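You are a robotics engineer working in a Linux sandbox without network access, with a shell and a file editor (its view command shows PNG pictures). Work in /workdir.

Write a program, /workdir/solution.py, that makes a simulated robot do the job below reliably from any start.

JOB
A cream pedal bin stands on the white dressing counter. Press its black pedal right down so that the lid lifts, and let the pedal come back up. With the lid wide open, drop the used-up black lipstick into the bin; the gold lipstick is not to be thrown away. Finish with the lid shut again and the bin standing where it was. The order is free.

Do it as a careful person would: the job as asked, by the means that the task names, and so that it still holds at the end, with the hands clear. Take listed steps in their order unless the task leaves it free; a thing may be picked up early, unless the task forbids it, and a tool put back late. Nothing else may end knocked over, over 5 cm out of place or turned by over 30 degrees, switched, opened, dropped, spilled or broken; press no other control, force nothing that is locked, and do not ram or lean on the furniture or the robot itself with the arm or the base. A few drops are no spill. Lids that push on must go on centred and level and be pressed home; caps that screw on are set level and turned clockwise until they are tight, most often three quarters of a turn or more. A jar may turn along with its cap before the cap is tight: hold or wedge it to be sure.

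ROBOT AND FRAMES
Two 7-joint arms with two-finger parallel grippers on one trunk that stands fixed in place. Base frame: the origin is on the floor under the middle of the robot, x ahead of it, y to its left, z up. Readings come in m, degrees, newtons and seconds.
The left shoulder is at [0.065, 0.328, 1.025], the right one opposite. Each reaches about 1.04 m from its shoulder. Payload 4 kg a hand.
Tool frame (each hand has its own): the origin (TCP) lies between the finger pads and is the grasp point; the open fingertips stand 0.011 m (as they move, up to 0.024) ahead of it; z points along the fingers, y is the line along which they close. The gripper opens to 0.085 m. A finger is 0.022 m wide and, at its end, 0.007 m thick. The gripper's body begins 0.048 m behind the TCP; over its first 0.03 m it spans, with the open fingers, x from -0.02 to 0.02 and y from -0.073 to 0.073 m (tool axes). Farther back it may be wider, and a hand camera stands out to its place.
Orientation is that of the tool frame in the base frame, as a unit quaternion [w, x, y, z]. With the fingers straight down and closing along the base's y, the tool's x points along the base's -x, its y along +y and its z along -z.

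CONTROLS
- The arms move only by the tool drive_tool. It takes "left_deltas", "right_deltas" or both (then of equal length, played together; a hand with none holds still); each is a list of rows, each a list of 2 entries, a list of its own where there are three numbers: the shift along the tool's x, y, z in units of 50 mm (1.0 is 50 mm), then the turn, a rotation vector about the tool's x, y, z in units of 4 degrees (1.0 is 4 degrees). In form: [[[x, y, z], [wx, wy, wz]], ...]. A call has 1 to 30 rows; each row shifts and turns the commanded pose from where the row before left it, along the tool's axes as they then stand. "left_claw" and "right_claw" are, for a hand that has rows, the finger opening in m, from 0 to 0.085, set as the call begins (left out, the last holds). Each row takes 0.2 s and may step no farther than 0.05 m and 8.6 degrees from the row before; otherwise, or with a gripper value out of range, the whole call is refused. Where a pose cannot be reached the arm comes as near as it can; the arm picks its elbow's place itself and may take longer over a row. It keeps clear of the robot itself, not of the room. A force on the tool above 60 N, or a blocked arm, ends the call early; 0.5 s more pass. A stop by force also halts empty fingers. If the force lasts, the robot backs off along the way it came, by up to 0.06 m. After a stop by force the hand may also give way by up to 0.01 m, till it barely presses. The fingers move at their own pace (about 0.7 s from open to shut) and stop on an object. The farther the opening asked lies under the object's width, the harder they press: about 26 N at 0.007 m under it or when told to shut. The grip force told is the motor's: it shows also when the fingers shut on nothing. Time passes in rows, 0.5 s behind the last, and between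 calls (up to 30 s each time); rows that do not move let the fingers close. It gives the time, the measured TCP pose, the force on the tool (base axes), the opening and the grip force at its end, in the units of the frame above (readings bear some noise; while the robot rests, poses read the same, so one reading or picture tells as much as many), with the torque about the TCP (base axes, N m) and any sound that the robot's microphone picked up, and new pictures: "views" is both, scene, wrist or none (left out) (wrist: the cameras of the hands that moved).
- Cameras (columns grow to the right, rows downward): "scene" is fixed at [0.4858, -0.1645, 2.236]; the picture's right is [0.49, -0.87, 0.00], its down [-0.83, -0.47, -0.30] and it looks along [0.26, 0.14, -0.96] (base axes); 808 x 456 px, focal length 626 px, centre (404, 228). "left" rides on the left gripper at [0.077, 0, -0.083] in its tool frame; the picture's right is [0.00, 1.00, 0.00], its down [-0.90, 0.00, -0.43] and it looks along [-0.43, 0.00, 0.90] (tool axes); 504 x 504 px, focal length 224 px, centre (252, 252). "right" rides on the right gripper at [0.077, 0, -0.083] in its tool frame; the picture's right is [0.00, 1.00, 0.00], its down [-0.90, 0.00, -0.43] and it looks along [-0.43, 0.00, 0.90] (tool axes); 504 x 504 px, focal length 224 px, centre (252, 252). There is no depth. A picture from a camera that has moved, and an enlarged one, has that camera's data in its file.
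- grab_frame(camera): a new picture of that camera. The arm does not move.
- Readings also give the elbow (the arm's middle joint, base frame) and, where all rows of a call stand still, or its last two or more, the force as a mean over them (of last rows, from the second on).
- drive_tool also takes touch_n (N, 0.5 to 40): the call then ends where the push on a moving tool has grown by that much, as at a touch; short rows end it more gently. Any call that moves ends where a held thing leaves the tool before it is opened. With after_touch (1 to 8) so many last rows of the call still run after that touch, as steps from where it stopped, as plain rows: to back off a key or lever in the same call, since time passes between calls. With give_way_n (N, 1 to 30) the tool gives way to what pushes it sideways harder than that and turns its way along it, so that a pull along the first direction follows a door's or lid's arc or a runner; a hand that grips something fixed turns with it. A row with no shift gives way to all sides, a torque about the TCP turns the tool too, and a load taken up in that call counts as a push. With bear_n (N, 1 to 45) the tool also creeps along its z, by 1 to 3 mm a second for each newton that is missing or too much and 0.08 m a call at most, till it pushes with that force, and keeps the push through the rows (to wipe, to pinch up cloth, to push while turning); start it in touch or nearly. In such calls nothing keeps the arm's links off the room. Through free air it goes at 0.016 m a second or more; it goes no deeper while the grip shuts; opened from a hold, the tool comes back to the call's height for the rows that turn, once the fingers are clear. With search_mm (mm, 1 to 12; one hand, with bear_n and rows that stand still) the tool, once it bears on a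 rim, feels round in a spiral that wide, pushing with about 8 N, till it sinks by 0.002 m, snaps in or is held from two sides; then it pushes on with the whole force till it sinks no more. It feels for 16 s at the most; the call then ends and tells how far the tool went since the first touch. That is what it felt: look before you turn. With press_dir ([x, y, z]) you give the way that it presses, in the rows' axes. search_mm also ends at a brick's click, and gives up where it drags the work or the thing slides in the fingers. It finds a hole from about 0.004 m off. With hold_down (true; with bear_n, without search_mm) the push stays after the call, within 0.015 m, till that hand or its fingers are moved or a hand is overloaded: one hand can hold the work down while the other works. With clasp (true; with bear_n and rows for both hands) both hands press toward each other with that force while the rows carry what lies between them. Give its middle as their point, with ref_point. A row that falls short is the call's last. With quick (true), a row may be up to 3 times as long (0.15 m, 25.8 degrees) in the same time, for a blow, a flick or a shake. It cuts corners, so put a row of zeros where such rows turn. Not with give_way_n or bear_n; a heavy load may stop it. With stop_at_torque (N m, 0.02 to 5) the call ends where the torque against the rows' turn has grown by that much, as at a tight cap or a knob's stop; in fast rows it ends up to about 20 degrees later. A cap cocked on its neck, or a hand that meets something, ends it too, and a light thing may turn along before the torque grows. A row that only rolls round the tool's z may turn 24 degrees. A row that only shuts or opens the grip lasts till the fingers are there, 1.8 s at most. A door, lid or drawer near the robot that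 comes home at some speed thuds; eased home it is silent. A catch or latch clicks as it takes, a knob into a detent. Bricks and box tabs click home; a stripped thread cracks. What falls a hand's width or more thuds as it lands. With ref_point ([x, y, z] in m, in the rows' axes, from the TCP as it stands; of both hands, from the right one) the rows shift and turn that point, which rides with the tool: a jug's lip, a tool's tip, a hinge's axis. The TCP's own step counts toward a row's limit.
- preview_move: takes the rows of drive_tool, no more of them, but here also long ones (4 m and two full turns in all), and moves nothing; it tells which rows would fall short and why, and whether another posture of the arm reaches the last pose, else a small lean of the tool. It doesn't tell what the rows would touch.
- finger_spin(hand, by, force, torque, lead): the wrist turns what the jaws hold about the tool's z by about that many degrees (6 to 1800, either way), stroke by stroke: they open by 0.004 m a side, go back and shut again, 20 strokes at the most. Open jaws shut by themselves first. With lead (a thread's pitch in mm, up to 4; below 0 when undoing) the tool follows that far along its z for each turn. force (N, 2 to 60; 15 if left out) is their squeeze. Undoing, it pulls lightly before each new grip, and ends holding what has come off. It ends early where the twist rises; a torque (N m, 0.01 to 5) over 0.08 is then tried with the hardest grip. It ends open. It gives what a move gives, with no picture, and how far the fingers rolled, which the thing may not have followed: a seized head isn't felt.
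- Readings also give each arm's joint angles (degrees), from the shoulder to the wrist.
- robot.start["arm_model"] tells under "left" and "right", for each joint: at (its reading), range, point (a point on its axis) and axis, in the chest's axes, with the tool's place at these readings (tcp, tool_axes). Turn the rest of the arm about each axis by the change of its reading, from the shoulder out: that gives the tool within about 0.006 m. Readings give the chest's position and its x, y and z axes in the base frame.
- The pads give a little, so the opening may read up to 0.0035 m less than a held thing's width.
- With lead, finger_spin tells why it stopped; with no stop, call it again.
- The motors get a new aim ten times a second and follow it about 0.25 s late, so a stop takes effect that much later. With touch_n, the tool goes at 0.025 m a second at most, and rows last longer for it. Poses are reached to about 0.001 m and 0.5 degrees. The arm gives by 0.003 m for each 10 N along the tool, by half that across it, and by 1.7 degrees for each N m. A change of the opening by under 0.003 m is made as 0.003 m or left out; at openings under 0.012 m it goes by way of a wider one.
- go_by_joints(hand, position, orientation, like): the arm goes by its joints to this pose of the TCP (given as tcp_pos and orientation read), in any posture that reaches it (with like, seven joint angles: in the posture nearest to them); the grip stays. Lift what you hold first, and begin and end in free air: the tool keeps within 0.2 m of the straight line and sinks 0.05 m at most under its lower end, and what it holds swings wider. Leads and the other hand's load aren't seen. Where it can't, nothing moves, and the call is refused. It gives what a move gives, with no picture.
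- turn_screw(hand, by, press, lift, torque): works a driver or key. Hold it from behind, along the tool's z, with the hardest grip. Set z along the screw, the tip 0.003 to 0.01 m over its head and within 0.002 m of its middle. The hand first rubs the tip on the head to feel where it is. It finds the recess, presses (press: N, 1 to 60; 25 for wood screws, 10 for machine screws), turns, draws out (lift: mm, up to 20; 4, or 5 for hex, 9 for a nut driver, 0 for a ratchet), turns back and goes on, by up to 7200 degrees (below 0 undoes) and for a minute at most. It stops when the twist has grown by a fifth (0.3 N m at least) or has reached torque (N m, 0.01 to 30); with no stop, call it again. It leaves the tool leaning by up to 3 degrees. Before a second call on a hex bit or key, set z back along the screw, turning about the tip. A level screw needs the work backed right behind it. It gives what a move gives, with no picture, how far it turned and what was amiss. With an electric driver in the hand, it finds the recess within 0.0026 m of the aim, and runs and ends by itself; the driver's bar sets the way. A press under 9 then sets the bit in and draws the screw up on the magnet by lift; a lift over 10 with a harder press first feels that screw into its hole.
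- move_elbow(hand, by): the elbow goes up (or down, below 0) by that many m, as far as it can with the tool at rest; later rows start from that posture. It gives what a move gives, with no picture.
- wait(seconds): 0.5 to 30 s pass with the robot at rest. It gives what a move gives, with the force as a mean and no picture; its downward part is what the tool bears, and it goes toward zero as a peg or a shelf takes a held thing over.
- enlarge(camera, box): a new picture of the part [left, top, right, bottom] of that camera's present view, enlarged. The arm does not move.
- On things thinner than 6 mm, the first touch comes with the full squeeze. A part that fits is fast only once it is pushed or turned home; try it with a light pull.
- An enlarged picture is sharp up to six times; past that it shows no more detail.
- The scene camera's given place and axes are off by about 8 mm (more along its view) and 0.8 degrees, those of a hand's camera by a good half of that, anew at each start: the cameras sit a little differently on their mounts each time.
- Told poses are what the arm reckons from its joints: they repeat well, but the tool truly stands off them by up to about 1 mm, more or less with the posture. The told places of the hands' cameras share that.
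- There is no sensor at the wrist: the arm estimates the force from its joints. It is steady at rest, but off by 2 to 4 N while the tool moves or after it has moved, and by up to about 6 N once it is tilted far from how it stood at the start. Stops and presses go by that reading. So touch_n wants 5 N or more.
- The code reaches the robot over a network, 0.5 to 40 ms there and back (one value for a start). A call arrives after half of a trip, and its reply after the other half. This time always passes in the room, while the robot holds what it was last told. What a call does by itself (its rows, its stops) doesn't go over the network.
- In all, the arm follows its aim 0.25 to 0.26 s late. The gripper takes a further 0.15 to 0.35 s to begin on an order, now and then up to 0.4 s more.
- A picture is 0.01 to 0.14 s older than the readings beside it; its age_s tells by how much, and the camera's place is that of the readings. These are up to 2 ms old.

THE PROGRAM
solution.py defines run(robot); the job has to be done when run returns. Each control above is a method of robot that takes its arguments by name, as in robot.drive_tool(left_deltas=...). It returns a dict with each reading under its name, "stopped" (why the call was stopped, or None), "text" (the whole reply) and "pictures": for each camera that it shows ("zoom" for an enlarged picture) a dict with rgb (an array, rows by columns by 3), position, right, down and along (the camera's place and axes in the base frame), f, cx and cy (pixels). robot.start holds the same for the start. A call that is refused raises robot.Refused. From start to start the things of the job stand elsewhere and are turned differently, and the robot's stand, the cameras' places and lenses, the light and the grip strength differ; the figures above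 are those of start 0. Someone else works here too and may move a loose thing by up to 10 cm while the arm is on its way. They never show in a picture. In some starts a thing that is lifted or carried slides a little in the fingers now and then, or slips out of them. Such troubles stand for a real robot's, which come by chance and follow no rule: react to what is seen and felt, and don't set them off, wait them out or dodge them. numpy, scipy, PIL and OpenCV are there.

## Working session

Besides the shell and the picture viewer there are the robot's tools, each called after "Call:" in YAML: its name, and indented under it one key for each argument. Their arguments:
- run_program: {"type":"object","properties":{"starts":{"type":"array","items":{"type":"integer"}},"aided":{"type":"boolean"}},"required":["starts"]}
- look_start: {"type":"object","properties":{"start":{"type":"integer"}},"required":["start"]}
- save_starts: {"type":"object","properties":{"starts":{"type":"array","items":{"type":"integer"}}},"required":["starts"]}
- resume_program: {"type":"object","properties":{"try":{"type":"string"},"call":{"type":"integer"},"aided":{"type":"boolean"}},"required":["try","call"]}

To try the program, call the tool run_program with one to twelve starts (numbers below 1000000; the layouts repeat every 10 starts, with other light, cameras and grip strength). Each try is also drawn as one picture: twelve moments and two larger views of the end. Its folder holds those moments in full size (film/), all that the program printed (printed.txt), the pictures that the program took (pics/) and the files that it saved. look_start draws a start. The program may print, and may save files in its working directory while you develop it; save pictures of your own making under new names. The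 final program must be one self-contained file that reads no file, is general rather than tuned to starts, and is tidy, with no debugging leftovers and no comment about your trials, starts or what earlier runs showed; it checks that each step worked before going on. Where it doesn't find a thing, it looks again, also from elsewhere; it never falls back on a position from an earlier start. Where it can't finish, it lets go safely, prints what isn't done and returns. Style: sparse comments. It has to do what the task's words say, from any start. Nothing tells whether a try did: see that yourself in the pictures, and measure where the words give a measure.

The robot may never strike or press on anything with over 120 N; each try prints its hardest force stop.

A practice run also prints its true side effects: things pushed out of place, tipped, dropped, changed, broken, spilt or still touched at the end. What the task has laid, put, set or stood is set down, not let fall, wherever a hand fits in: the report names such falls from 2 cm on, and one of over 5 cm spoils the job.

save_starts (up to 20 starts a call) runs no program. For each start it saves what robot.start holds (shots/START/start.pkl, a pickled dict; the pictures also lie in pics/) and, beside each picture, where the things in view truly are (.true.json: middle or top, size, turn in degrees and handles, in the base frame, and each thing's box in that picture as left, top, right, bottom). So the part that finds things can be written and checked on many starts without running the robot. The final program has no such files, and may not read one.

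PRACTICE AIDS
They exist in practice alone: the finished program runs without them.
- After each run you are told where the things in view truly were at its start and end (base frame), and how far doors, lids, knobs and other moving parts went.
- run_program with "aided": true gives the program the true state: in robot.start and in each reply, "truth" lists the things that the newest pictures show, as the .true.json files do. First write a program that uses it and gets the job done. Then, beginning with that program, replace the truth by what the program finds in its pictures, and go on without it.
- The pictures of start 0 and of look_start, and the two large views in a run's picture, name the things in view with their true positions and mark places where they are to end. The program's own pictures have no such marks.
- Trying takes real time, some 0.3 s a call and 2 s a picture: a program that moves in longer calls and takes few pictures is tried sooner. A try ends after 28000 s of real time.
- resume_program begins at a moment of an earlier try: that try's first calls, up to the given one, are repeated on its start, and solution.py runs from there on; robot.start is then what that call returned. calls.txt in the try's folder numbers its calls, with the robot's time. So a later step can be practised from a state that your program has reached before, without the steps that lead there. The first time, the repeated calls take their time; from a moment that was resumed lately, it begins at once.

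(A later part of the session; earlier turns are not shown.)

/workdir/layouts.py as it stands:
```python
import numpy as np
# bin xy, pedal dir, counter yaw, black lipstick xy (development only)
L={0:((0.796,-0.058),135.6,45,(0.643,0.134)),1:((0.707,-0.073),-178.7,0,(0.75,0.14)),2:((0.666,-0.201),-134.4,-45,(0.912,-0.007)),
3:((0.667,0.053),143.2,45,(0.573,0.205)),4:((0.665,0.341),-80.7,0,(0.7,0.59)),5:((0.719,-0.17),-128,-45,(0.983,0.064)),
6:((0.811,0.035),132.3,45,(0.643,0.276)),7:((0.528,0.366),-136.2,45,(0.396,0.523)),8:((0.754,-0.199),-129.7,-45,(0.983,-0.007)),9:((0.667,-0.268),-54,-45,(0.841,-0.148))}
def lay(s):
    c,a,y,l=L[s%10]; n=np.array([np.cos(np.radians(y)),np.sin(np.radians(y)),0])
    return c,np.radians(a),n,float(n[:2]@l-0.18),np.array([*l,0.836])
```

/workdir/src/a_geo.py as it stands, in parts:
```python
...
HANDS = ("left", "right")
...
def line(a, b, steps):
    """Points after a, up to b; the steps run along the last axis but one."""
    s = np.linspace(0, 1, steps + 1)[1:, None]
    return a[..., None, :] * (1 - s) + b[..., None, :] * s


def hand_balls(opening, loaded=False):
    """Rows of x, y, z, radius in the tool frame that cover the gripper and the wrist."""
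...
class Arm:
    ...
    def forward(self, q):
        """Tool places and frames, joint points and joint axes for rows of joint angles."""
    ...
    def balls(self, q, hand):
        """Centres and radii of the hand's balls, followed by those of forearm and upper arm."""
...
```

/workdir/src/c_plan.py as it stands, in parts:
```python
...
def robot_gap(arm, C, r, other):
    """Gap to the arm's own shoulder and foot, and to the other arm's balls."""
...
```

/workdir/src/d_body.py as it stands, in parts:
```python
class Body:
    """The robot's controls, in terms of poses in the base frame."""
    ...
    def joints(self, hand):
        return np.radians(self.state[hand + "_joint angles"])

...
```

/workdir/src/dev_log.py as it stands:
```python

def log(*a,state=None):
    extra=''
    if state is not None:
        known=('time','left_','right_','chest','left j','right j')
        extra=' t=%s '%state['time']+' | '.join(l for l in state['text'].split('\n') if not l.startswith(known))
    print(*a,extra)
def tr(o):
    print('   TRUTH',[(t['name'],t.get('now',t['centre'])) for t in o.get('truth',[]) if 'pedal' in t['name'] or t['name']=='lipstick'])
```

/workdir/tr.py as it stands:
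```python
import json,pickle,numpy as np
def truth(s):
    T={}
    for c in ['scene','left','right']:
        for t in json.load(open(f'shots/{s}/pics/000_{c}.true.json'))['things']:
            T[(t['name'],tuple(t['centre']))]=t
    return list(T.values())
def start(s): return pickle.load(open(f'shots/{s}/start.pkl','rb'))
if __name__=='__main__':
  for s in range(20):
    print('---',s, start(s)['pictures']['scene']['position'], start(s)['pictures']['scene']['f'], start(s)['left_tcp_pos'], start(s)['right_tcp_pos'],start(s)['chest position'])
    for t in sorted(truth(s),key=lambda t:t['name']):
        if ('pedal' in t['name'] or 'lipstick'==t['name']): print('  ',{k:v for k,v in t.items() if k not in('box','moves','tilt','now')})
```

View /workdir/pics/m1.png

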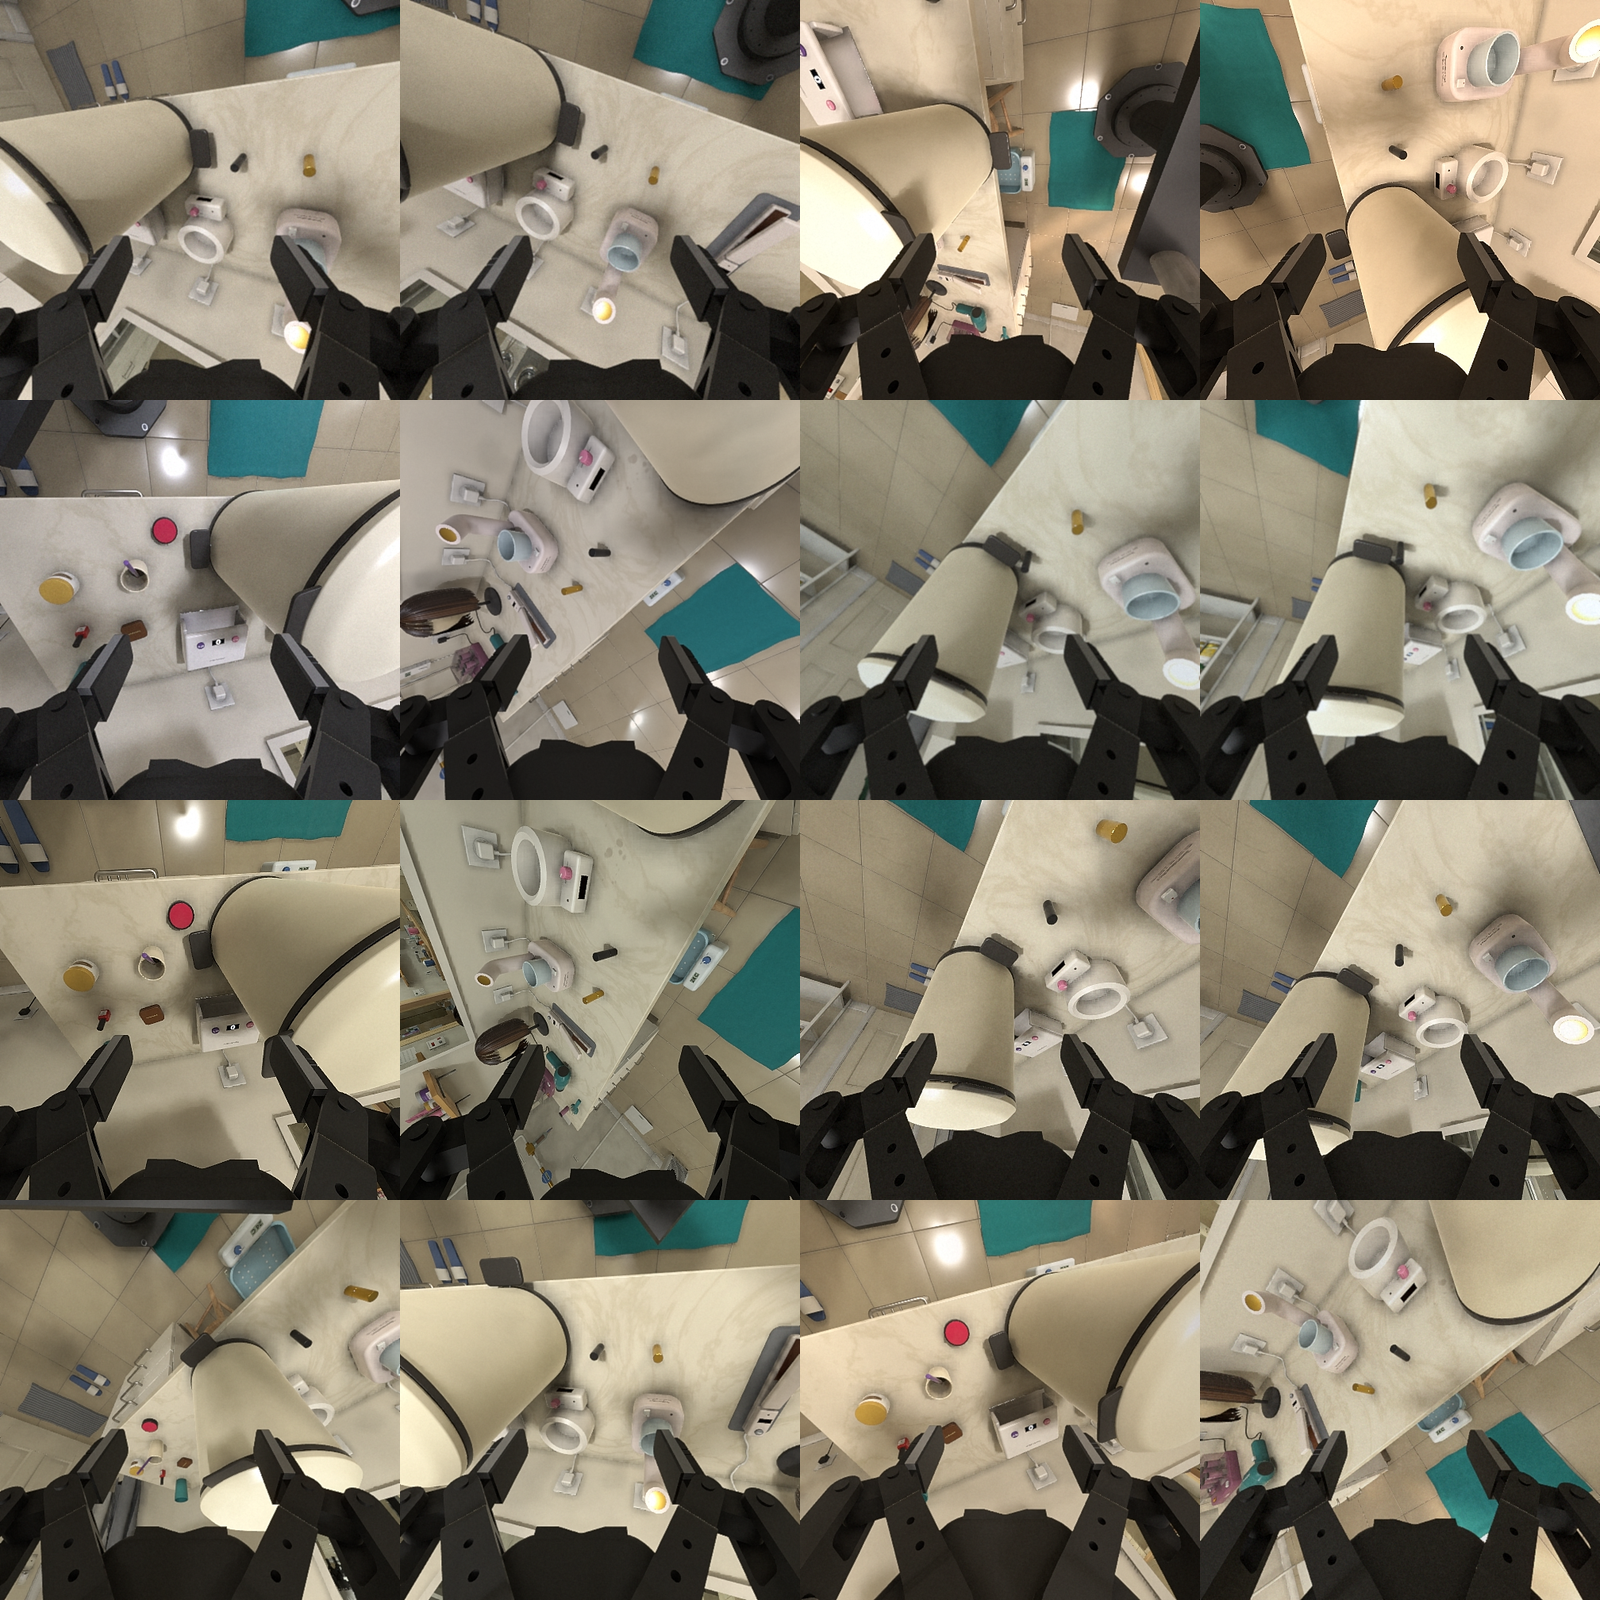

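View /workdir/pics/m2.png

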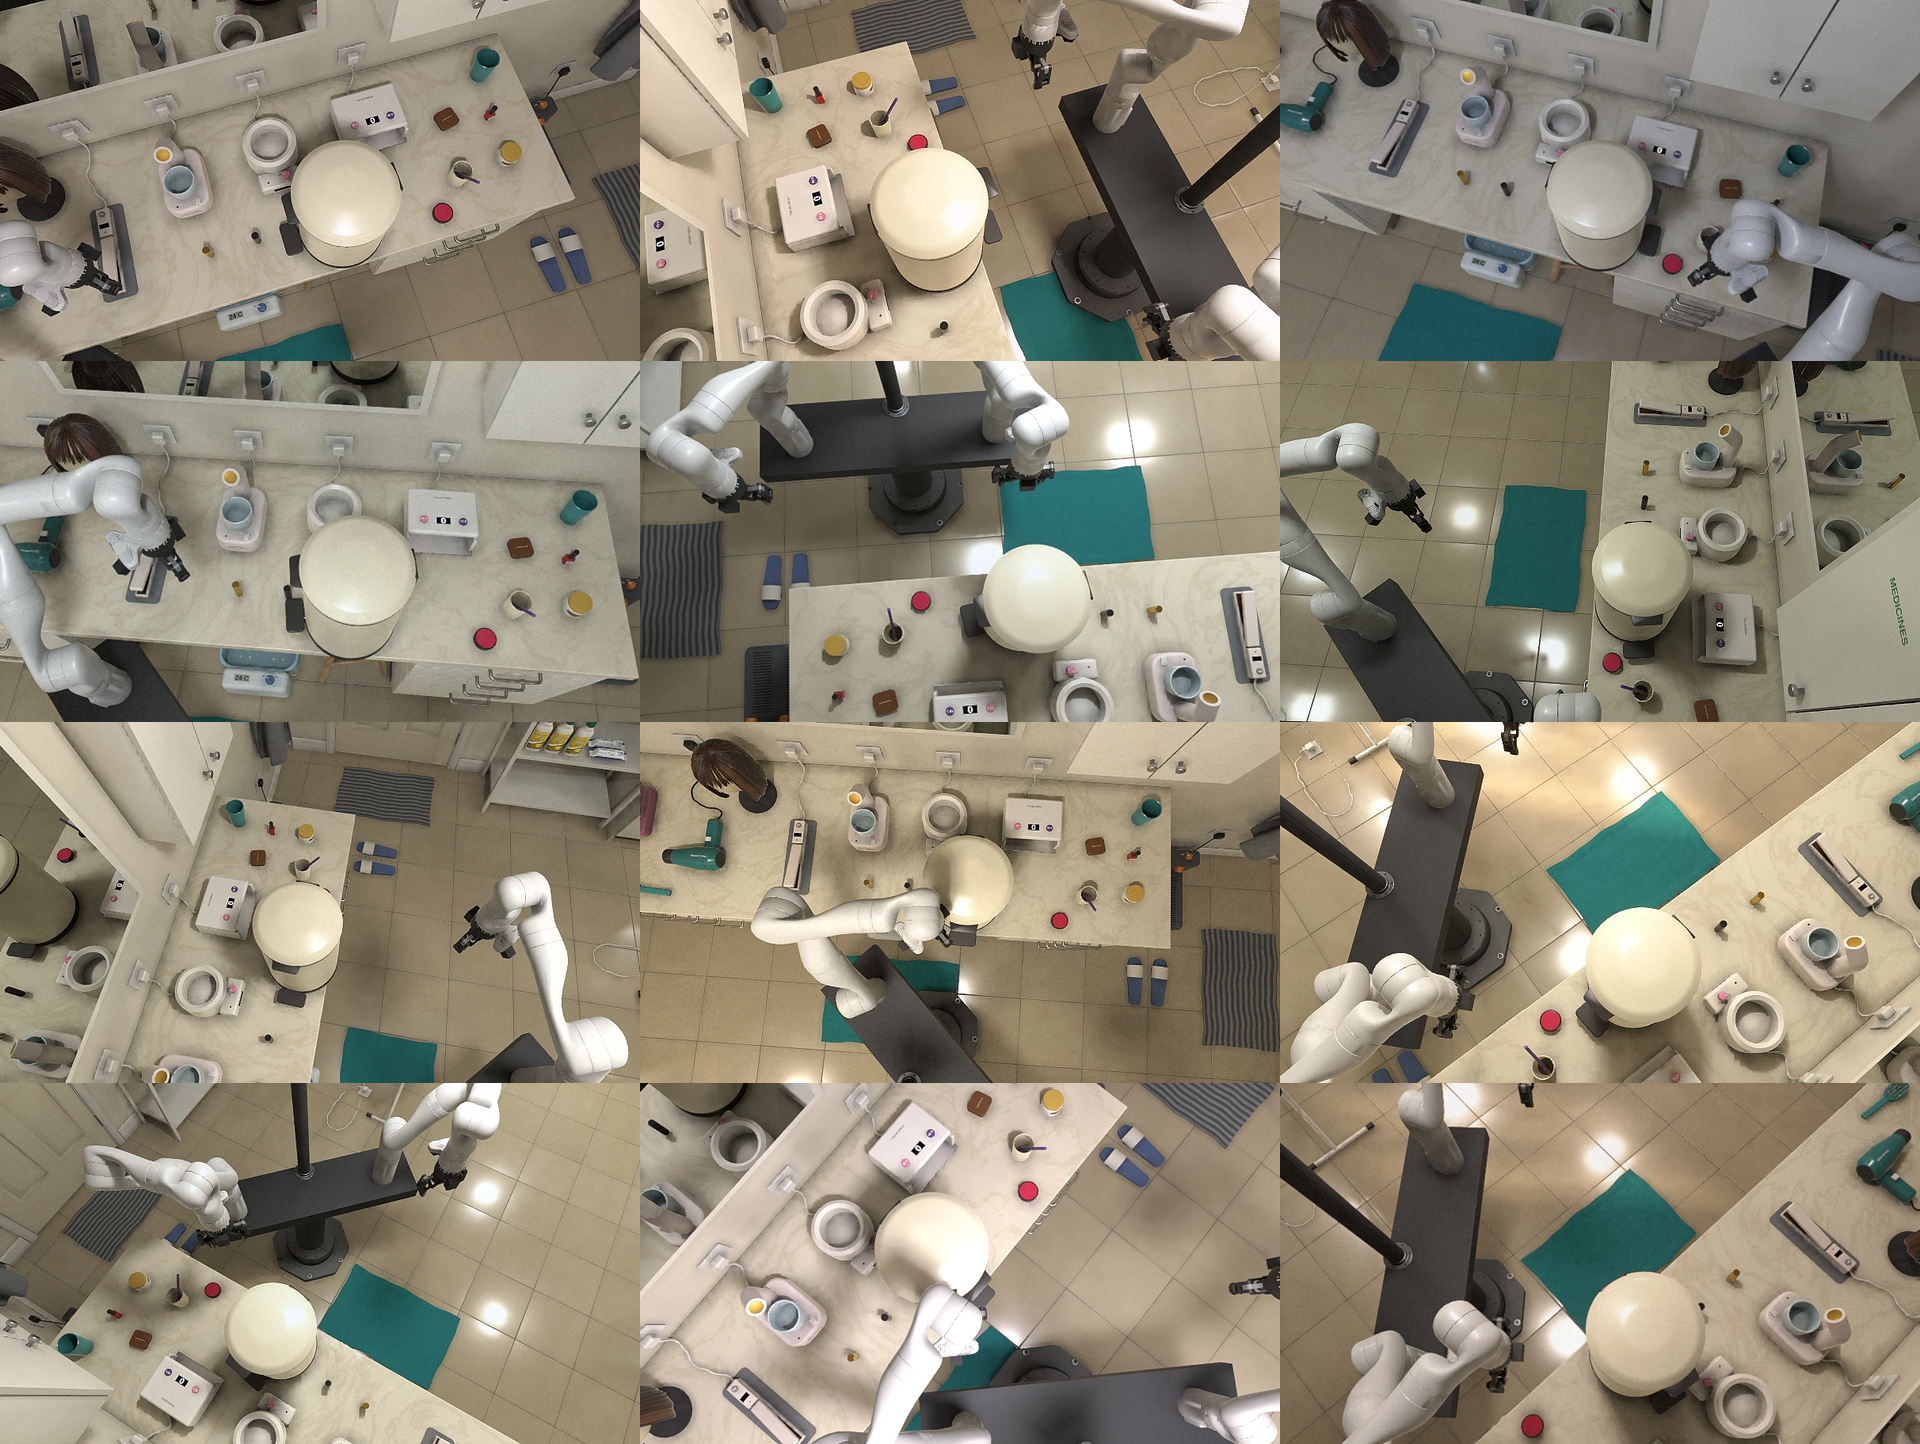

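```bash
cd /workdir && cat > t6.py <<'E'
import re,glob
exec(open('src/a_geo.py').read()+open('src/c_plan.py').read())
from tr import start
from layouts import lay
np.set_printoptions(precision=2,suppress=True,linewidth=200)
d=start(2); arms={h:Arm(d['arm_model'][h],np.array(d['chest position']),np.array(d['chest axes'])) for h in HANDS}
print(np.degrees(arms['left'].low),np.degrees(arms['left'].high))
rows=[]
for f in sorted(glob.glob('runs/00[56]_*/printed.txt')):
  for l in open(f):
    m=re.match(r'swing (\w+) \[(.*?)\] off \[(.*?)\]',l)
    if m:
        h=m[1]; q=np.array(m[2].split(),float); o=np.array(m[3].split(),float)
        p,R,P,_=arms[h].forward(np.radians([q,q+o])); s=arms[h].shoulder; sg=np.array([1,np.sign(s[1]),1])
        rows.append((np.abs(o).max(),h,q,(P[0,3]-s)*sg,(P[1,3]-s)*sg,(P[0,5]-s)*sg,f[5:15]))
rows.sort(key=lambda r:-r[0])
for r in rows[:26]: print(*r)
print('largest outward elbows with small off')
for r in sorted([r for r in rows if r[0]<4],key=lambda r:-r[3][1])[:12]: print(*r)
E
python t6.py
```

```text
[-175. -126. -175.    2. -175. -117. -175.] [175. 126. 175. 145. 175. 117. 175.]
203.0 left [ 37. -67.  22.  70.  29.  97. 137.] [-0.31  0.24  0.17] [-0.2   0.02  0.37] [-0.24  0.32  0.46] 006_start7
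67.0 right [144. -75.  48.  57.  60.  57. -63.] [0.33 0.23 0.11] [0.25 0.24 0.24] [0.54 0.15 0.33] 006_start3
49.0 right [135. -57.  72.  62.  35.  52. -85.] [0.25 0.24 0.23] [0.19 0.19 0.32] [0.49 0.11 0.39] 006_start3
49.0 right [146. -71.  54.  44.  46.  65. -44.] [0.33 0.22 0.14] [0.28 0.22 0.23] [0.57 0.17 0.34] 006_start3
45.0 right [107. -49.  66.  70.  45.  50. 124.] [0.1  0.3  0.28] [0.05 0.22 0.36] [0.35 0.22 0.45] 006_start0
43.0 right [142. -57.  71.  48.  39.  55. -54.] [0.28 0.21 0.23] [0.23 0.18 0.3 ] [0.52 0.12 0.42] 006_start3
43.0 right [ 91. -70.  64.  71.  -7.  81.  -7.] [0.01 0.4  0.15] [-0.01  0.3   0.3 ] [0.28 0.44 0.31] 006_start9
36.0 right [ 77. -64.  48.  99. -17.  96.  53.] [-0.08  0.37  0.19] [-0.14  0.23  0.33] [0.17 0.29 0.36] 006_start2
30.0 right [ 84. -62.  48. 100. -21.  97.  40.] [-0.04  0.37  0.2 ] [-0.11  0.26  0.32] [0.2  0.25 0.36] 006_start2
30.0 left [ 17. -48.  59.  73.  81.  -6.  80.] [-0.3   0.1   0.29] [-0.18  0.03  0.38] [-0.19  0.33  0.47] 006_start7
30.0 left [ 94. -36.  99.  45.  -7.  78. 147.] [0.02 0.24 0.34] [0.05 0.2  0.37] [0.26 0.38 0.51] 006_start7
29.0 right [109. -44.  93.  66. -17.  45. -16.] [0.1  0.27 0.31] [0.1  0.2  0.36] [0.4  0.27 0.39] 006_start6
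23.0 right [ 55. -72.  45.  98.  -6.  97.  49.] [-0.23  0.33  0.13] [-0.26  0.25  0.23] [0.01 0.37 0.33] 006_start5
14.0 right [ 89. -63.  42. 107. -13.  93.  60.] [-0.    0.38  0.19] [-0.06  0.34  0.25] [0.2  0.19 0.36] 006_start8
12.0 left [ 25. -57.  44.  74.  36.  62. 120.] [-0.32  0.16  0.23] [-0.32  0.12  0.26] [-0.19  0.32  0.47] 006_start7
11.0 right [137. -57. 108.  61. -34.  31.   4.] [0.26 0.23 0.23] [0.26 0.22 0.25] [0.56 0.15 0.25] 006_start6
10.0 left [-107.  -10. -157.   86.   39.   71.  -28.] [ 0.   -0.08  0.41] [-0.01 -0.08  0.41] [ 0.2  -0.32  0.38] 006_start1
10.0 right [ 80. -66.  83.  77. -29. 103.   7.] [-0.06  0.38  0.18] [-0.06  0.36  0.22] [0.23 0.48 0.25] 006_start9
9.0 left [  9. -38.  75.  72. 109. -56.  49.] [-0.25  0.05  0.34] [-0.23  0.04  0.36] [-0.2   0.33  0.46] 006_start7
8.0 right [110. -10. 145.  83.   6.  89.  20.] [0.03 0.06 0.41] [0.03 0.07 0.41] [0.3  0.24 0.41] 006_start0
8.0 left [-110.   -7. -132.   97.   31.   82.  -35.] [-0.   -0.06  0.42] [-0.   -0.06  0.42] [ 0.28 -0.17  0.35] 006_start1
8.0 right [114. -16. 148.  83. -19.  95.   3.] [0.06 0.1  0.41] [0.05 0.11 0.4 ] [0.32 0.27 0.37] 006_start6
8.0 left [ 80. -12. 141.  70. -20.  85. 137.] [-0.    0.09  0.41] [-0.01  0.09  0.41] [0.14 0.36 0.47] 006_start7
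7.0 left [-109.    7.  -59.   83.   20.  100.  -82.] [-0.03  0.04  0.42] [-0.02  0.04  0.42] [0.18 0.28 0.44] 005_start4
7.0 right [-141.  -10. -112.   81.  -10.   93.  -57.] [ 0.05 -0.06  0.41] [ 0.05 -0.07  0.41] [0.33 0.08 0.44] 005_start4
7.0 left [ 32. -68.  29.  74.  24.  94. 142.] [-0.33  0.21  0.16] [-0.34  0.18  0.18] [-0.24  0.32  0.44] 006_start7
largest outward elbows with small off
2.0 right [ 79. -66.  17.  80.   5. 100. -16.] [-0.07  0.38  0.17] [-0.08  0.38  0.17] [0.02 0.33 0.47] 006_start9
1.0 right [100. -64.  50.  95. -12.  92.  62.] [0.07 0.37 0.19] [0.06 0.37 0.2 ] [0.28 0.22 0.36] 006_start8
0.0 right [ 98. -62.  68.  89.   1.  82.  55.] [0.06 0.37 0.2 ] [0.06 0.37 0.2 ] [0.33 0.27 0.31] 006_start8
1.0 right [ 92. -60.  88.  86.   8.  76.  52.] [0.02 0.36 0.22] [0.02 0.37 0.21] [0.33 0.36 0.24] 006_start5
1.0 right [ 95. -60.  86.  83.  13.  72.  49.] [0.04 0.36 0.22] [0.04 0.36 0.22] [0.35 0.35 0.26] 006_start8
1.0 left [ 90. -56.  19. 107.   4.  97.  44.] [0.   0.35 0.24] [-0.01  0.35  0.24] [0.09 0.11 0.42] 006_start0
0.0 right [107. -55.  99.  62.   6.  77. -38.] [0.11 0.32 0.25] [0.11 0.32 0.25] [0.41 0.38 0.3 ] 006_start9
1.0 left [ 91. -50.  65. 105.   8.  71.  37.] [0.01 0.32 0.27] [0.   0.32 0.27] [0.28 0.17 0.33] 006_start0
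0.0 right [114. -52.  92.  74.  16. 103.  76.] [0.14 0.3  0.26] [0.14 0.3  0.26] [0.44 0.24 0.31] 006_start5
3.0 left [-62.  52. -76.  64. -28.  63.   7.] [0.14 0.3  0.26] [0.14 0.29 0.27] [0.45 0.3  0.3 ] 006_start1
0.0 left [ -50.   62. -135.   99.   44.   83.  138.] [0.22 0.3  0.2 ] [0.22 0.3  0.2 ] [0.29 0.04 0.38] 006_start3
0.0 right [ 56. -55.  34. 106. -11.  96.  59.] [-0.19  0.29  0.24] [-0.19  0.29  0.24] [0.07 0.2  0.4 ] 006_start2
```

Call:
save_starts:
  starts: [20,21,22,23,24,25,26,27,28,29,30,31,32,33,34,35,36,37,38,39]

```text
shots/20: start.pkl, pics/000_scene.true.json, pics/000_right.true.json, pics/000_left.true.json
shots/21: start.pkl, pics/000_scene.true.json, pics/000_right.true.json, pics/000_left.true.json
shots/22: start.pkl, pics/000_scene.true.json, pics/000_right.true.json, pics/000_left.true.json
shots/23: start.pkl, pics/000_scene.true.json, pics/000_right.true.json, pics/000_left.true.json
shots/24: start.pkl, pics/000_scene.true.json, pics/000_right.true.json, pics/000_left.true.json
shots/25: start.pkl, pics/000_scene.true.json, pics/000_right.true.json, pics/000_left.true.json
shots/26: start.pkl, pics/000_scene.true.json, pics/000_right.true.json, pics/000_left.true.json
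shots/27: start.pkl, pics/000_scene.true.json, pics/000_right.true.json, pics/000_left.true.json
shots/28: start.pkl, pics/000_scene.true.json, pics/000_right.true.json, pics/000_left.true.json
shots/29: start.pkl, pics/000_scene.true.json, pics/000_right.true.json, pics/000_left.true.json
shots/30: start.pkl, pics/000_scene.true.json, pics/000_right.true.json, pics/000_left.true.json
shots/31: start.pkl, pics/000_scene.true.json, pics/000_right.true.json, pics/000_left.true.json
shots/32: start.pkl, pics/000_scene.true.json, pics/000_right.true.json, pics/000_left.true.json
shots/33: start.pkl, pics/000_scene.true.json, pics/000_right.true.json, pics/000_left.true.json
shots/34: start.pkl, pics/000_scene.true.json, pics/000_right.true.json, pics/000_left.true.json
shots/35: start.pkl, pics/000_scene.true.json, pics/000_right.true.json, pics/000_left.true.json
shots/36: start.pkl, pics/000_scene.true.json, pics/000_right.true.json, pics/000_left.true.json
shots/37: start.pkl, pics/000_scene.true.json, pics/000_right.true.json, pics/000_left.true.json
shots/38: start.pkl, pics/000_scene.true.json, pics/000_right.true.json, pics/000_left.true.json
shots/39: start.pkl, pics/000_scene.true.json, pics/000_right.true.json, pics/000_left.true.json
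```

```bash
cd /workdir && grep -n -B3 -A6 "37\. -67\." runs/006_start7/printed.txt | cut -c1-170; cat src/a_geo.py src/dev_log.py src/c_plan.py src/d_body.py > solution.py && cat >> solution.py <<'E'

def run(robot):
    b=Body(robot); g=np.random.default_rng(3); h='right'; arm=b.arms[h]; hb=hand_balls(0.085)
    def ok(q):
        C,r=arm.balls(q,hb)
        return (robot_gap(arm,C,r,b.balls('left'))>0.06)&((C[...,2]-r).min(1)>0.95)&((C[...,0]+r).max(1)<0.75)&((C[:,:,1]).max(1)<-0.1)&((C[...,0]).min(1)>-0.3)
    def go(goal,tag):
        p,R=arm.forward(goal[None])[:2]; cur=b.joints(h)
        try: b.state=robot.go_by_joints(hand=h,position=p[0].tolist(),orientation=np.roll(Rotation.from_matrix(R[0]).as_quat(),1).tolist(),like=np.degrees(goal).tolist())
        except robot.Refused as e: print('REF',np.degrees(cur).round(1).tolist(),np.degrees(goal).round(1).tolist(),e); return 0
        print(tag,np.degrees(cur).round(1).tolist(),np.degrees(goal).round(1).tolist(),b.state[h+'_joint angles'],b.state['time'])
        return np.degrees(np.abs(b.joints(h)-goal).max())
    for k in range(120):
        cur=b.joints(h)
        for _ in range(500):
            goal=cur+g.normal(0,0.3,7)+0.15*(np.radians([110,-55,60,70,20,70,0])-cur)
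            if (goal>arm.low+0.3).all() and (goal<arm.high-0.3).all() and ok(line(cur,goal,6)).all(): break
        else: print('stuck'); break
        if go(goal,'GO')>10:
            go(goal,'AGAIN')
E
```

```text
32-travel right cost 0.4 gap 0.125 tilt 18 2 
33-swing right [ 40. -23.  11. 107.  21.  91. 128.] off [-0. -0. -0.  0.  0. -0.  0.] None  t=63.6 
34-travel left cost 1.2 gap 0.136 tilt 69 2 
35:swing left [ 37. -67.  22.  70.  29.  97. 137.] off [ -36.   38.   68.    1.  108. -203. -118.] None  t=74.5 
36-travel left cost 1.2 gap 0.136 tilt 68 2 
37-swing left [  9. -38.  75.  72. 109. -56.  49.] off [-2.  5.  8. -0. -9. -7.  2.] None  t=77.4 
38-swing left [ 17. -48.  59.  73.  81.  -6.  80.] off [-12.  22.  30.   0. -11. -29. -24.] None  t=79.6 
39-swing left [ 12. -37.  74.  73.  58.  -3.  78.] off [ 0. -0.  0. -0.  2. -0. -2.] None  t=82.0 
40-swing left [ 19. -47.  59.  74.  47.  29.  99.] off [ 0. -0. -0.  0.  2.  0. -1.] None  t=84.5 
41-swing left [ 25. -57.  44.  74.  36.  62. 120.] off [ -5.   4.   7.   0. -12.  -4.   8.] None  t=86.6 
```

Call:
run_program:
  starts: [4]
  aided: true

```text
start 4: the program ran to its end; ended at 0 s after 0 calls; force stops 0; side effects: none; picture: runs/009_start4/film.png
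truly, at the start (base frame, m): pedal middle [0.689, 0.193, 0.839], turned to -0.0 degrees (shut 0.0, open 6.0); pedal bin lid middle [0.665, 0.34, 1.163], turned to -0.0 degrees (shut 0.0, open 94.0); pedal bin middle [0.665, 0.341, 0.972], turned 9.0 degrees
truly, at the end (base frame, m): pedal middle [0.689, 0.193, 0.839], turned to -0.0 degrees (shut 0.0, open 6.0); pedal bin lid middle [0.665, 0.34, 1.163], turned to -0.0 degrees (shut 0.0, open 94.0); pedal bin middle [0.665, 0.341, 0.972], turned 9.0 degrees
truly, parts that move: pedal turns from 0 (shut) to 6 (open) degrees: -0 at the start, -0 to -0 on the way, -0 at the end; pedal bin lid turns from 0 (shut) to 94 (open) degrees: -0 at the start, -0 to -0 on the way, -0 at the end
stuck
```

```bash
cd /workdir && sed -i 's/((C\[...,2\]-r).min(1)>0.95)/((C[...,2]-r)[:,:-2].min(1)>0.98)/; s/(C\[:,:,1\]).max(1)<-0.1/(C[:,:,1]).max(1)<0.0/' solution.py && grep -n "0.98)" solution.py | cut -c1-200
```

```text
502:        return (robot_gap(arm,C,r,b.balls('left'))>0.06)&((C[...,2]-r)[:,:-2].min(1)>0.98)&((C[...,0]+r).max(1)<0.75)&((C[:,:,1]).max(1)<0.0)&((C[...,0]).min(1)>-0.3)
```

Call:
run_program:
  starts: [4]
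  aided: true

```text
start 4: the program ran to its end; ended at 273 s after 129 calls; force stops 0; side effects: none; picture: runs/010_start4/film.png
truly, at the start (base frame, m): pedal middle [0.689, 0.193, 0.839], turned to -0.0 degrees (shut 0.0, open 6.0); pedal bin lid middle [0.665, 0.34, 1.163], turned to -0.0 degrees (shut 0.0, open 94.0); pedal bin middle [0.665, 0.341, 0.972], turned 9.0 degrees
truly, at the end (base frame, m): pedal middle [0.689, 0.193, 0.839], turned to -0.0 degrees (shut 0.0, open 6.0); pedal bin lid middle [0.665, 0.34, 1.163], turned to -0.0 degrees (shut 0.0, open 94.0); pedal bin middle [0.665, 0.341, 0.972], turned 9.0 degrees
truly, parts that move: pedal turns from 0 (shut) to 6 (open) degrees: -0 at the start, -0 to -0 on the way, -0 at the end; pedal bin lid turns from 0 (shut) to 94 (open) degrees: -0 at the start, -0 to -0 on the way, -0 at the end
[95.5, -48.0, 103.6, 61.8, 44.5, 8.8, -12.1] 239.3
GO [95.5, -48.0, 103.6, 61.8, 44.5, 8.8, -12.1] [100.1, -37.5, 78.4, 74.4, 48.9, 16.6, -3.2] [99.9, -37.0, 79.2, 74.2, 45.7, 16.4, -0.5] 241.1
GO [99.9, -37.0, 79.2, 74.2, 45.7, 16.4, -0.5] [88.7, -77.3, 71.8, 58.2, 57.1, 29.3, -9.2] [88.6, -76.9, 72.7, 58.0, 55.4, 29.1, -8.2] 243.6
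GO [88.6, -76.9, 72.7, 58.0, 55.4, 29.1, -8.2] [92.9, -50.0, 90.6, 66.5, 57.8, 30.8, -8.9] [93.1, -50.0, 90.8, 66.4, 57.9, 30.8, -9.3] 245.5
GO [93.1, -50.0, 90.8, 66.4, 57.9, 30.8, -9.3] [106.1, -52.5, 91.6, 48.1, 23.8, 7.8, -15.1] [106.2, -53.1, 90.1, 47.7, 29.0, 8.5, -18.9] 247.9
GO [106.2, -53.1, 90.1, 47.7, 29.0, 8.5, -18.9] [129.9, -32.8, 68.7, 24.6, 41.6, 26.0, -39.3] [130.2, -32.5, 69.5, 24.0, 40.6, 26.3, -38.6] 249.8
GO [130.2, -32.5, 69.5, 24.0, 40.6, 26.3, -38.6] [127.2, -30.9, 51.9, 33.1, 58.2, 33.8, -14.4] [126.5, -30.9, 52.6, 33.9, 57.3, 33.0, -14.5] 251.7
GO [126.5, -30.9, 52.6, 33.9, 57.3, 33.0, -14.5] [141.7, -27.3, 60.5, 33.1, 73.2, 30.6, -24.1] [141.1, -26.8, 61.9, 33.2, 71.6, 30.3, -24.4] 253.1
REF [141.1, -26.8, 61.9, 33.2, 71.6, 30.3, -24.4] [149.6, -57.3, 39.3, 61.8, 70.8, 0.7, -43.7] it found no way there; nothing moved
GO [141.1, -26.8, 61.9, 33.2, 71.6, 30.3, -24.4] [121.7, -17.5, 78.8, 60.1, 80.8, 52.2, -27.8] [119.9, -16.0, 80.5, 60.7, 77.9, 49.9, -27.7] 255.1
GO [119.9, -16.0, 80.5, 60.7, 77.9, 49.9, -27.7] [98.1, -17.9, 86.4, 64.0, 43.5, 44.4, -48.5] [97.9, -17.6, 87.2, 64.1, 42.2, 43.9, -47.7] 257.8
GO [97.9, -17.6, 87.2, 64.1, 42.2, 43.9, -47.7] [102.6, -40.8, 80.7, 71.0, 41.7, 71.8, -59.1] [102.2, -40.0, 82.1, 71.2, 39.9, 70.8, -58.4] 260.0
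GO [102.2, -40.0, 82.1, 71.2, 39.9, 70.8, -58.4] [66.3, -25.6, 103.3, 96.1, 42.3, 80.4, -47.1] [66.0, -26.2, 102.3, 96.2, 43.0, 80.9, -47.7] 262.4
GO [66.0, -26.2, 102.3, 96.2, 43.0, 80.9, -47.7] [50.8, -39.8, 105.0, 82.9, 72.8, 53.3, -47.5] [50.9, -39.8, 105.3, 82.7, 72.6, 53.1, -47.5] 264.8
GO [50.9, -39.8, 105.3, 82.7, 72.6, 53.1, -47.5] [79.4, -52.0, 79.6, 58.0, 52.7, 82.1, -32.8] [79.3, -51.5, 80.7, 58.0, 51.6, 81.5, -32.2] 267.1
GO [79.3, -51.5, 80.7, 58.0, 51.6, 81.5, -32.2] [93.3, -60.4, 92.7, 62.2, 31.6, 72.6, -23.3] [93.6, -60.3, 92.9, 62.1, 31.7, 72.7, -23.6] 268.8
GO [93.6, -60.3, 92.9, 62.1, 31.7, 72.7, -23.6] [104.2, -60.6, 93.1, 58.2, 39.4, 67.1, -5.7] [104.2, -61.0, 92.0, 58.2, 40.8, 67.7, -6.6] 271.1
GO [104.2, -61.0, 92.0, 58.2, 40.8, 67.7, -6.6] [109.3, -68.5, 61.1, 41.1, 24.5, 60.6, -3.3] [109.2, -68.6, 61.3, 41.2, 24.2, 60.5, -3.1] 273.4
```

```bash
cd /workdir && cat > t7.py <<'E'
import re
exec(open('src/a_geo.py').read()+open('src/c_plan.py').read())
from tr import start
np.set_printoptions(precision=2,suppress=True,linewidth=220)
d=start(4); arm=Arm(d['arm_model']['right'],np.array(d['chest position']),np.array(d['chest axes']))
offs=[]
for l in open('runs/010_start4/printed.txt'):
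    v=[np.array(eval(x)) for x in re.findall(r'\[.*?\]',l)]
    if len(v)<2: continue
    off=np.abs(v[2]-v[1]).max() if len(v)>2 else 999
    offs.append(off)
    if off>7 or l.startswith('AG'):
        p,R,P,_=arm.forward(line(np.radians(v[0]),np.radians(v[1]),20)); p0=arm.forward(np.radians(v[0])[None])[0][0]
        ch=line(p0,p[-1],20)
        print(l.split()[0],*[x.round().astype(int) for x in v],'E',P[-1,3],'W',P[-1,5],'T',p[-1],'dev %.3f sink %.3f'%(np.linalg.norm(p-ch,axis=1).max(),min(p0[2],p[-1,2])-p[:,2].min()))
print(np.sort(offs).round())
E
python t7.py
```

```text
REF [ -81  -42    1   91  -22   87 -136] [ -71  -50   18   84    1   81 -115] E [-0.05 -0.03  1.29] W [-0.09 -0.21  1.55] T [-0.02 -0.48  1.42] dev 0.011 sink -0.004
GO [ 24 -55   3  97  30  78 -37] [ 43 -66  -2  79  52  52 -42] [ 62 -62 -22  78  80  74 -52] E [-0.22 -0.59  1.19] W [-0.18 -0.53  1.5 ] T [ 0.09 -0.54  1.66] dev 0.040 sink -0.016
AGAIN [ 62 -62 -22  78  80  74 -52] [ 43 -66  -2  79  52  52 -42] [ 42 -66  -2  79  52  52 -42] E [-0.22 -0.59  1.19] W [-0.18 -0.53  1.5 ] T [ 0.09 -0.54  1.66] dev 0.013 sink 0.002
GO [ 68 -56  20  64  11  70 -25] [ 76 -58  35  69  56  96   5] [ 57 -42  63  69  19  78  28] E [-0.02 -0.68  1.25] W [ 0.15 -0.68  1.52] T [ 0.39 -0.66  1.33] dev 0.037 sink 0.000
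AGAIN [ 57 -42  63  69  19  78  28] [ 76 -58  35  69  56  96   5] [ 57 -42  63  69  19  78  28] E [-0.02 -0.68  1.25] W [ 0.15 -0.68  1.52] T [ 0.39 -0.66  1.33] dev 0.016 sink 0.003
GO [ 57 -42  63  69  19  78  28] [ 30 -50  52  79 -20  97  42] [ 22 -42  61  79 -30 102  53] E [-0.21 -0.49  1.3 ] W [-0.02 -0.66  1.49] T [ 0.2  -0.48  1.37] dev 0.014 sink 0.000
AGAIN [ 22 -42  61  79 -30 102  53] [ 30 -50  52  79 -20  97  42] [ 22 -42  61  79 -30 103  53] E [-0.21 -0.49  1.3 ] W [-0.02 -0.66  1.49] T [ 0.2  -0.48  1.37] dev 0.002 sink 0.001
GO [ 83 -53  70  48  62  75  79] [109 -49  62  64  89  71  66] [103 -40  79  64  69  57  69] E [ 0.17 -0.62  1.3 ] W [ 0.41 -0.56  1.5 ] T [ 0.67 -0.65  1.36] dev 0.026 sink -0.002
AGAIN [103 -40  79  64  69  57  69] [109 -49  62  64  89  71  66] [103 -39  80  64  68  56  69] E [ 0.17 -0.62  1.3 ] W [ 0.41 -0.56  1.5 ] T [ 0.67 -0.65  1.36] dev 0.005 sink 0.001
REF [139 -37  70  50  12  65  52] [115 -63  75  41 -16  54  59] E [ 0.23 -0.66  1.22] W [ 0.48 -0.75  1.38] T [ 0.7  -0.55  1.5 ] dev 0.050 sink 0.000
REF [121 -34  95  54  -8  78  25] [129 -64  68  67 -11  63  14] E [ 0.3  -0.62  1.21] W [ 0.54 -0.5   1.37] T [ 0.55 -0.19  1.41] dev 0.026 sink 0.002
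REF [ 70  -7  74  66  62  66 -10] [ 65  -6  64  89 100  54 -46] E [ 0.05 -0.37  1.44] W [ 0.37 -0.36  1.47] T [ 0.55 -0.6   1.5 ] dev 0.020 sink -0.001
REF [ 90 -12  42  32  76  90 -37] [ 73   5  23  42  70  69 -16] E [ 0.08 -0.29  1.44] W [ 0.22 -0.11  1.66] T [ 0.52 -0.17  1.67] dev 0.031 sink -0.006
GO [ 61 -19  45  63  -8 -12 -30] [ 41 -20  59  69 -10   2  -6] [ 42 -21  59  69   3   2 -17] E [-0.04 -0.43  1.42] W [ 0.2  -0.55  1.58] T [ 0.44 -0.67  1.73] dev 0.024 sink 0.000
AGAIN [ 42 -21  59  69   3   2 -17] [ 41 -20  59  69 -10   2  -6] [ 42 -21  59  69   3   2 -17] E [-0.04 -0.43  1.42] W [ 0.2  -0.55  1.58] T [ 0.44 -0.67  1.73] dev 0.000 sink -0.000
GO [56 10 27 79  3 75 -8] [47  0 41 53 -4 77 -3] [40  1 34 52 -4 77 -3] E [ 0.07 -0.33  1.45] W [ 0.32 -0.3   1.63] T [ 0.55 -0.25  1.43] dev 0.029 sink -0.013
GO [ 44 -12  62  90  -9  21 -36] [ 79 -50  47  98  16  26 -17] [ 19 -12  50  98 -83  66  54] E [ 0.01 -0.64  1.3 ] W [ 0.26 -0.52  1.44] T [ 0.51 -0.34  1.45] dev 0.027 sink -0.003
AGAIN [ 19 -12  50  98 -83  66  54] [ 79 -50  47  98  16  26 -17] [ 19 -12  50  98 -83  66  54] E [ 0.01 -0.64  1.3 ] W [ 0.26 -0.52  1.44] T [ 0.51 -0.34  1.45] dev 0.077 sink 0.058
GO [ 98 -33   9 119 -37  83  17] [ 89 -54  48 115 -45  62  24] [ 60 -29  57 115 -65  97  48] E [ 0.06 -0.67  1.28] W [ 0.27 -0.45  1.35] T [ 0.18 -0.15  1.36] dev 0.060 sink -0.010
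AGAIN [ 60 -29  57 115 -65  97  48] [ 89 -54  48 115 -45  62  24] [ 60 -29  57 115 -65  97  48] E [ 0.06 -0.67  1.28] W [ 0.27 -0.45  1.35] T [ 0.18 -0.15  1.36] dev 0.017 sink 0.012
GO [ 73 -62  82 126  28 -18  81] [ 93 -76  62  78  48   5  54] [ 91 -42 118  78  74 -44 -18] E [ 0.09 -0.74  1.13] W [ 0.36 -0.75  1.3 ] T [ 0.64 -0.75  1.43] dev 0.045 sink -0.016
AGAIN [ 91 -42 118  78  74 -44 -18] [ 93 -76  62  78  48   5  54] [ 90 -44 114  78  77 -41 -18] E [ 0.09 -0.74  1.13] W [ 0.36 -0.75  1.3 ] T [ 0.64 -0.75  1.43] dev 0.038 sink 0.010
GO [ 90 -44 114  78  77 -41 -18] [ 91 -47  87  72  73 -14   7] [ 92 -36 107  73  70 -28  -7] E [ 0.08 -0.63  1.32] W [ 0.38 -0.68  1.4 ] T [ 0.65 -0.7   1.54] dev 0.008 sink -0.006
AGAIN [ 92 -36 107  73  70 -28  -7] [ 91 -47  87  72  73 -14   7] [ 92 -38 103  73  71 -26  -5] E [ 0.08 -0.63  1.32] W [ 0.38 -0.68  1.4 ] T [ 0.65 -0.7   1.54] dev 0.006 sink 0.003
REF [141 -27  62  33  72  30 -24] [150 -57  39  62  71   1 -44] E [ 0.37 -0.5   1.26] W [ 0.46 -0.36  1.52] T [ 0.56 -0.21  1.77] dev 0.044 sink 0.000
[  0.   0.   0.   0.   0.   0.   0.   0.   0.   0.   0.   0.   0.   0.   0.   0.   1.   1.   1.   1.   1.   1.   1.   1.   1.   1.   1.   1.   1.   1.   1.   1.   1.   1.   1.   1.   1.   1.   1.   1.   1.   1.   1.
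   1.   2.   2.   2.   2.   2.   2.   2.   2.   2.   2.   2.   2.   2.   2.   2.   2.   2.   2.   2.   2.   2.   2.   2.   2.   2.   2.   3.   3.   3.   3.   3.   3.   3.   3.   3.   3.   3.   3.   3.   3.   3.   4.
   4.   4.   4.   4.   4.   4.   4.   5.   5.   5.   5.   5.   5.   5.   5.   5.   6.   6.   6.   8.  11.  11.  12.  12.  16.  20.  20.  21.  28.  35.  35.  37.  37.  72.  72.  99.  99. 999. 999. 999. 999. 999. 999.]
```

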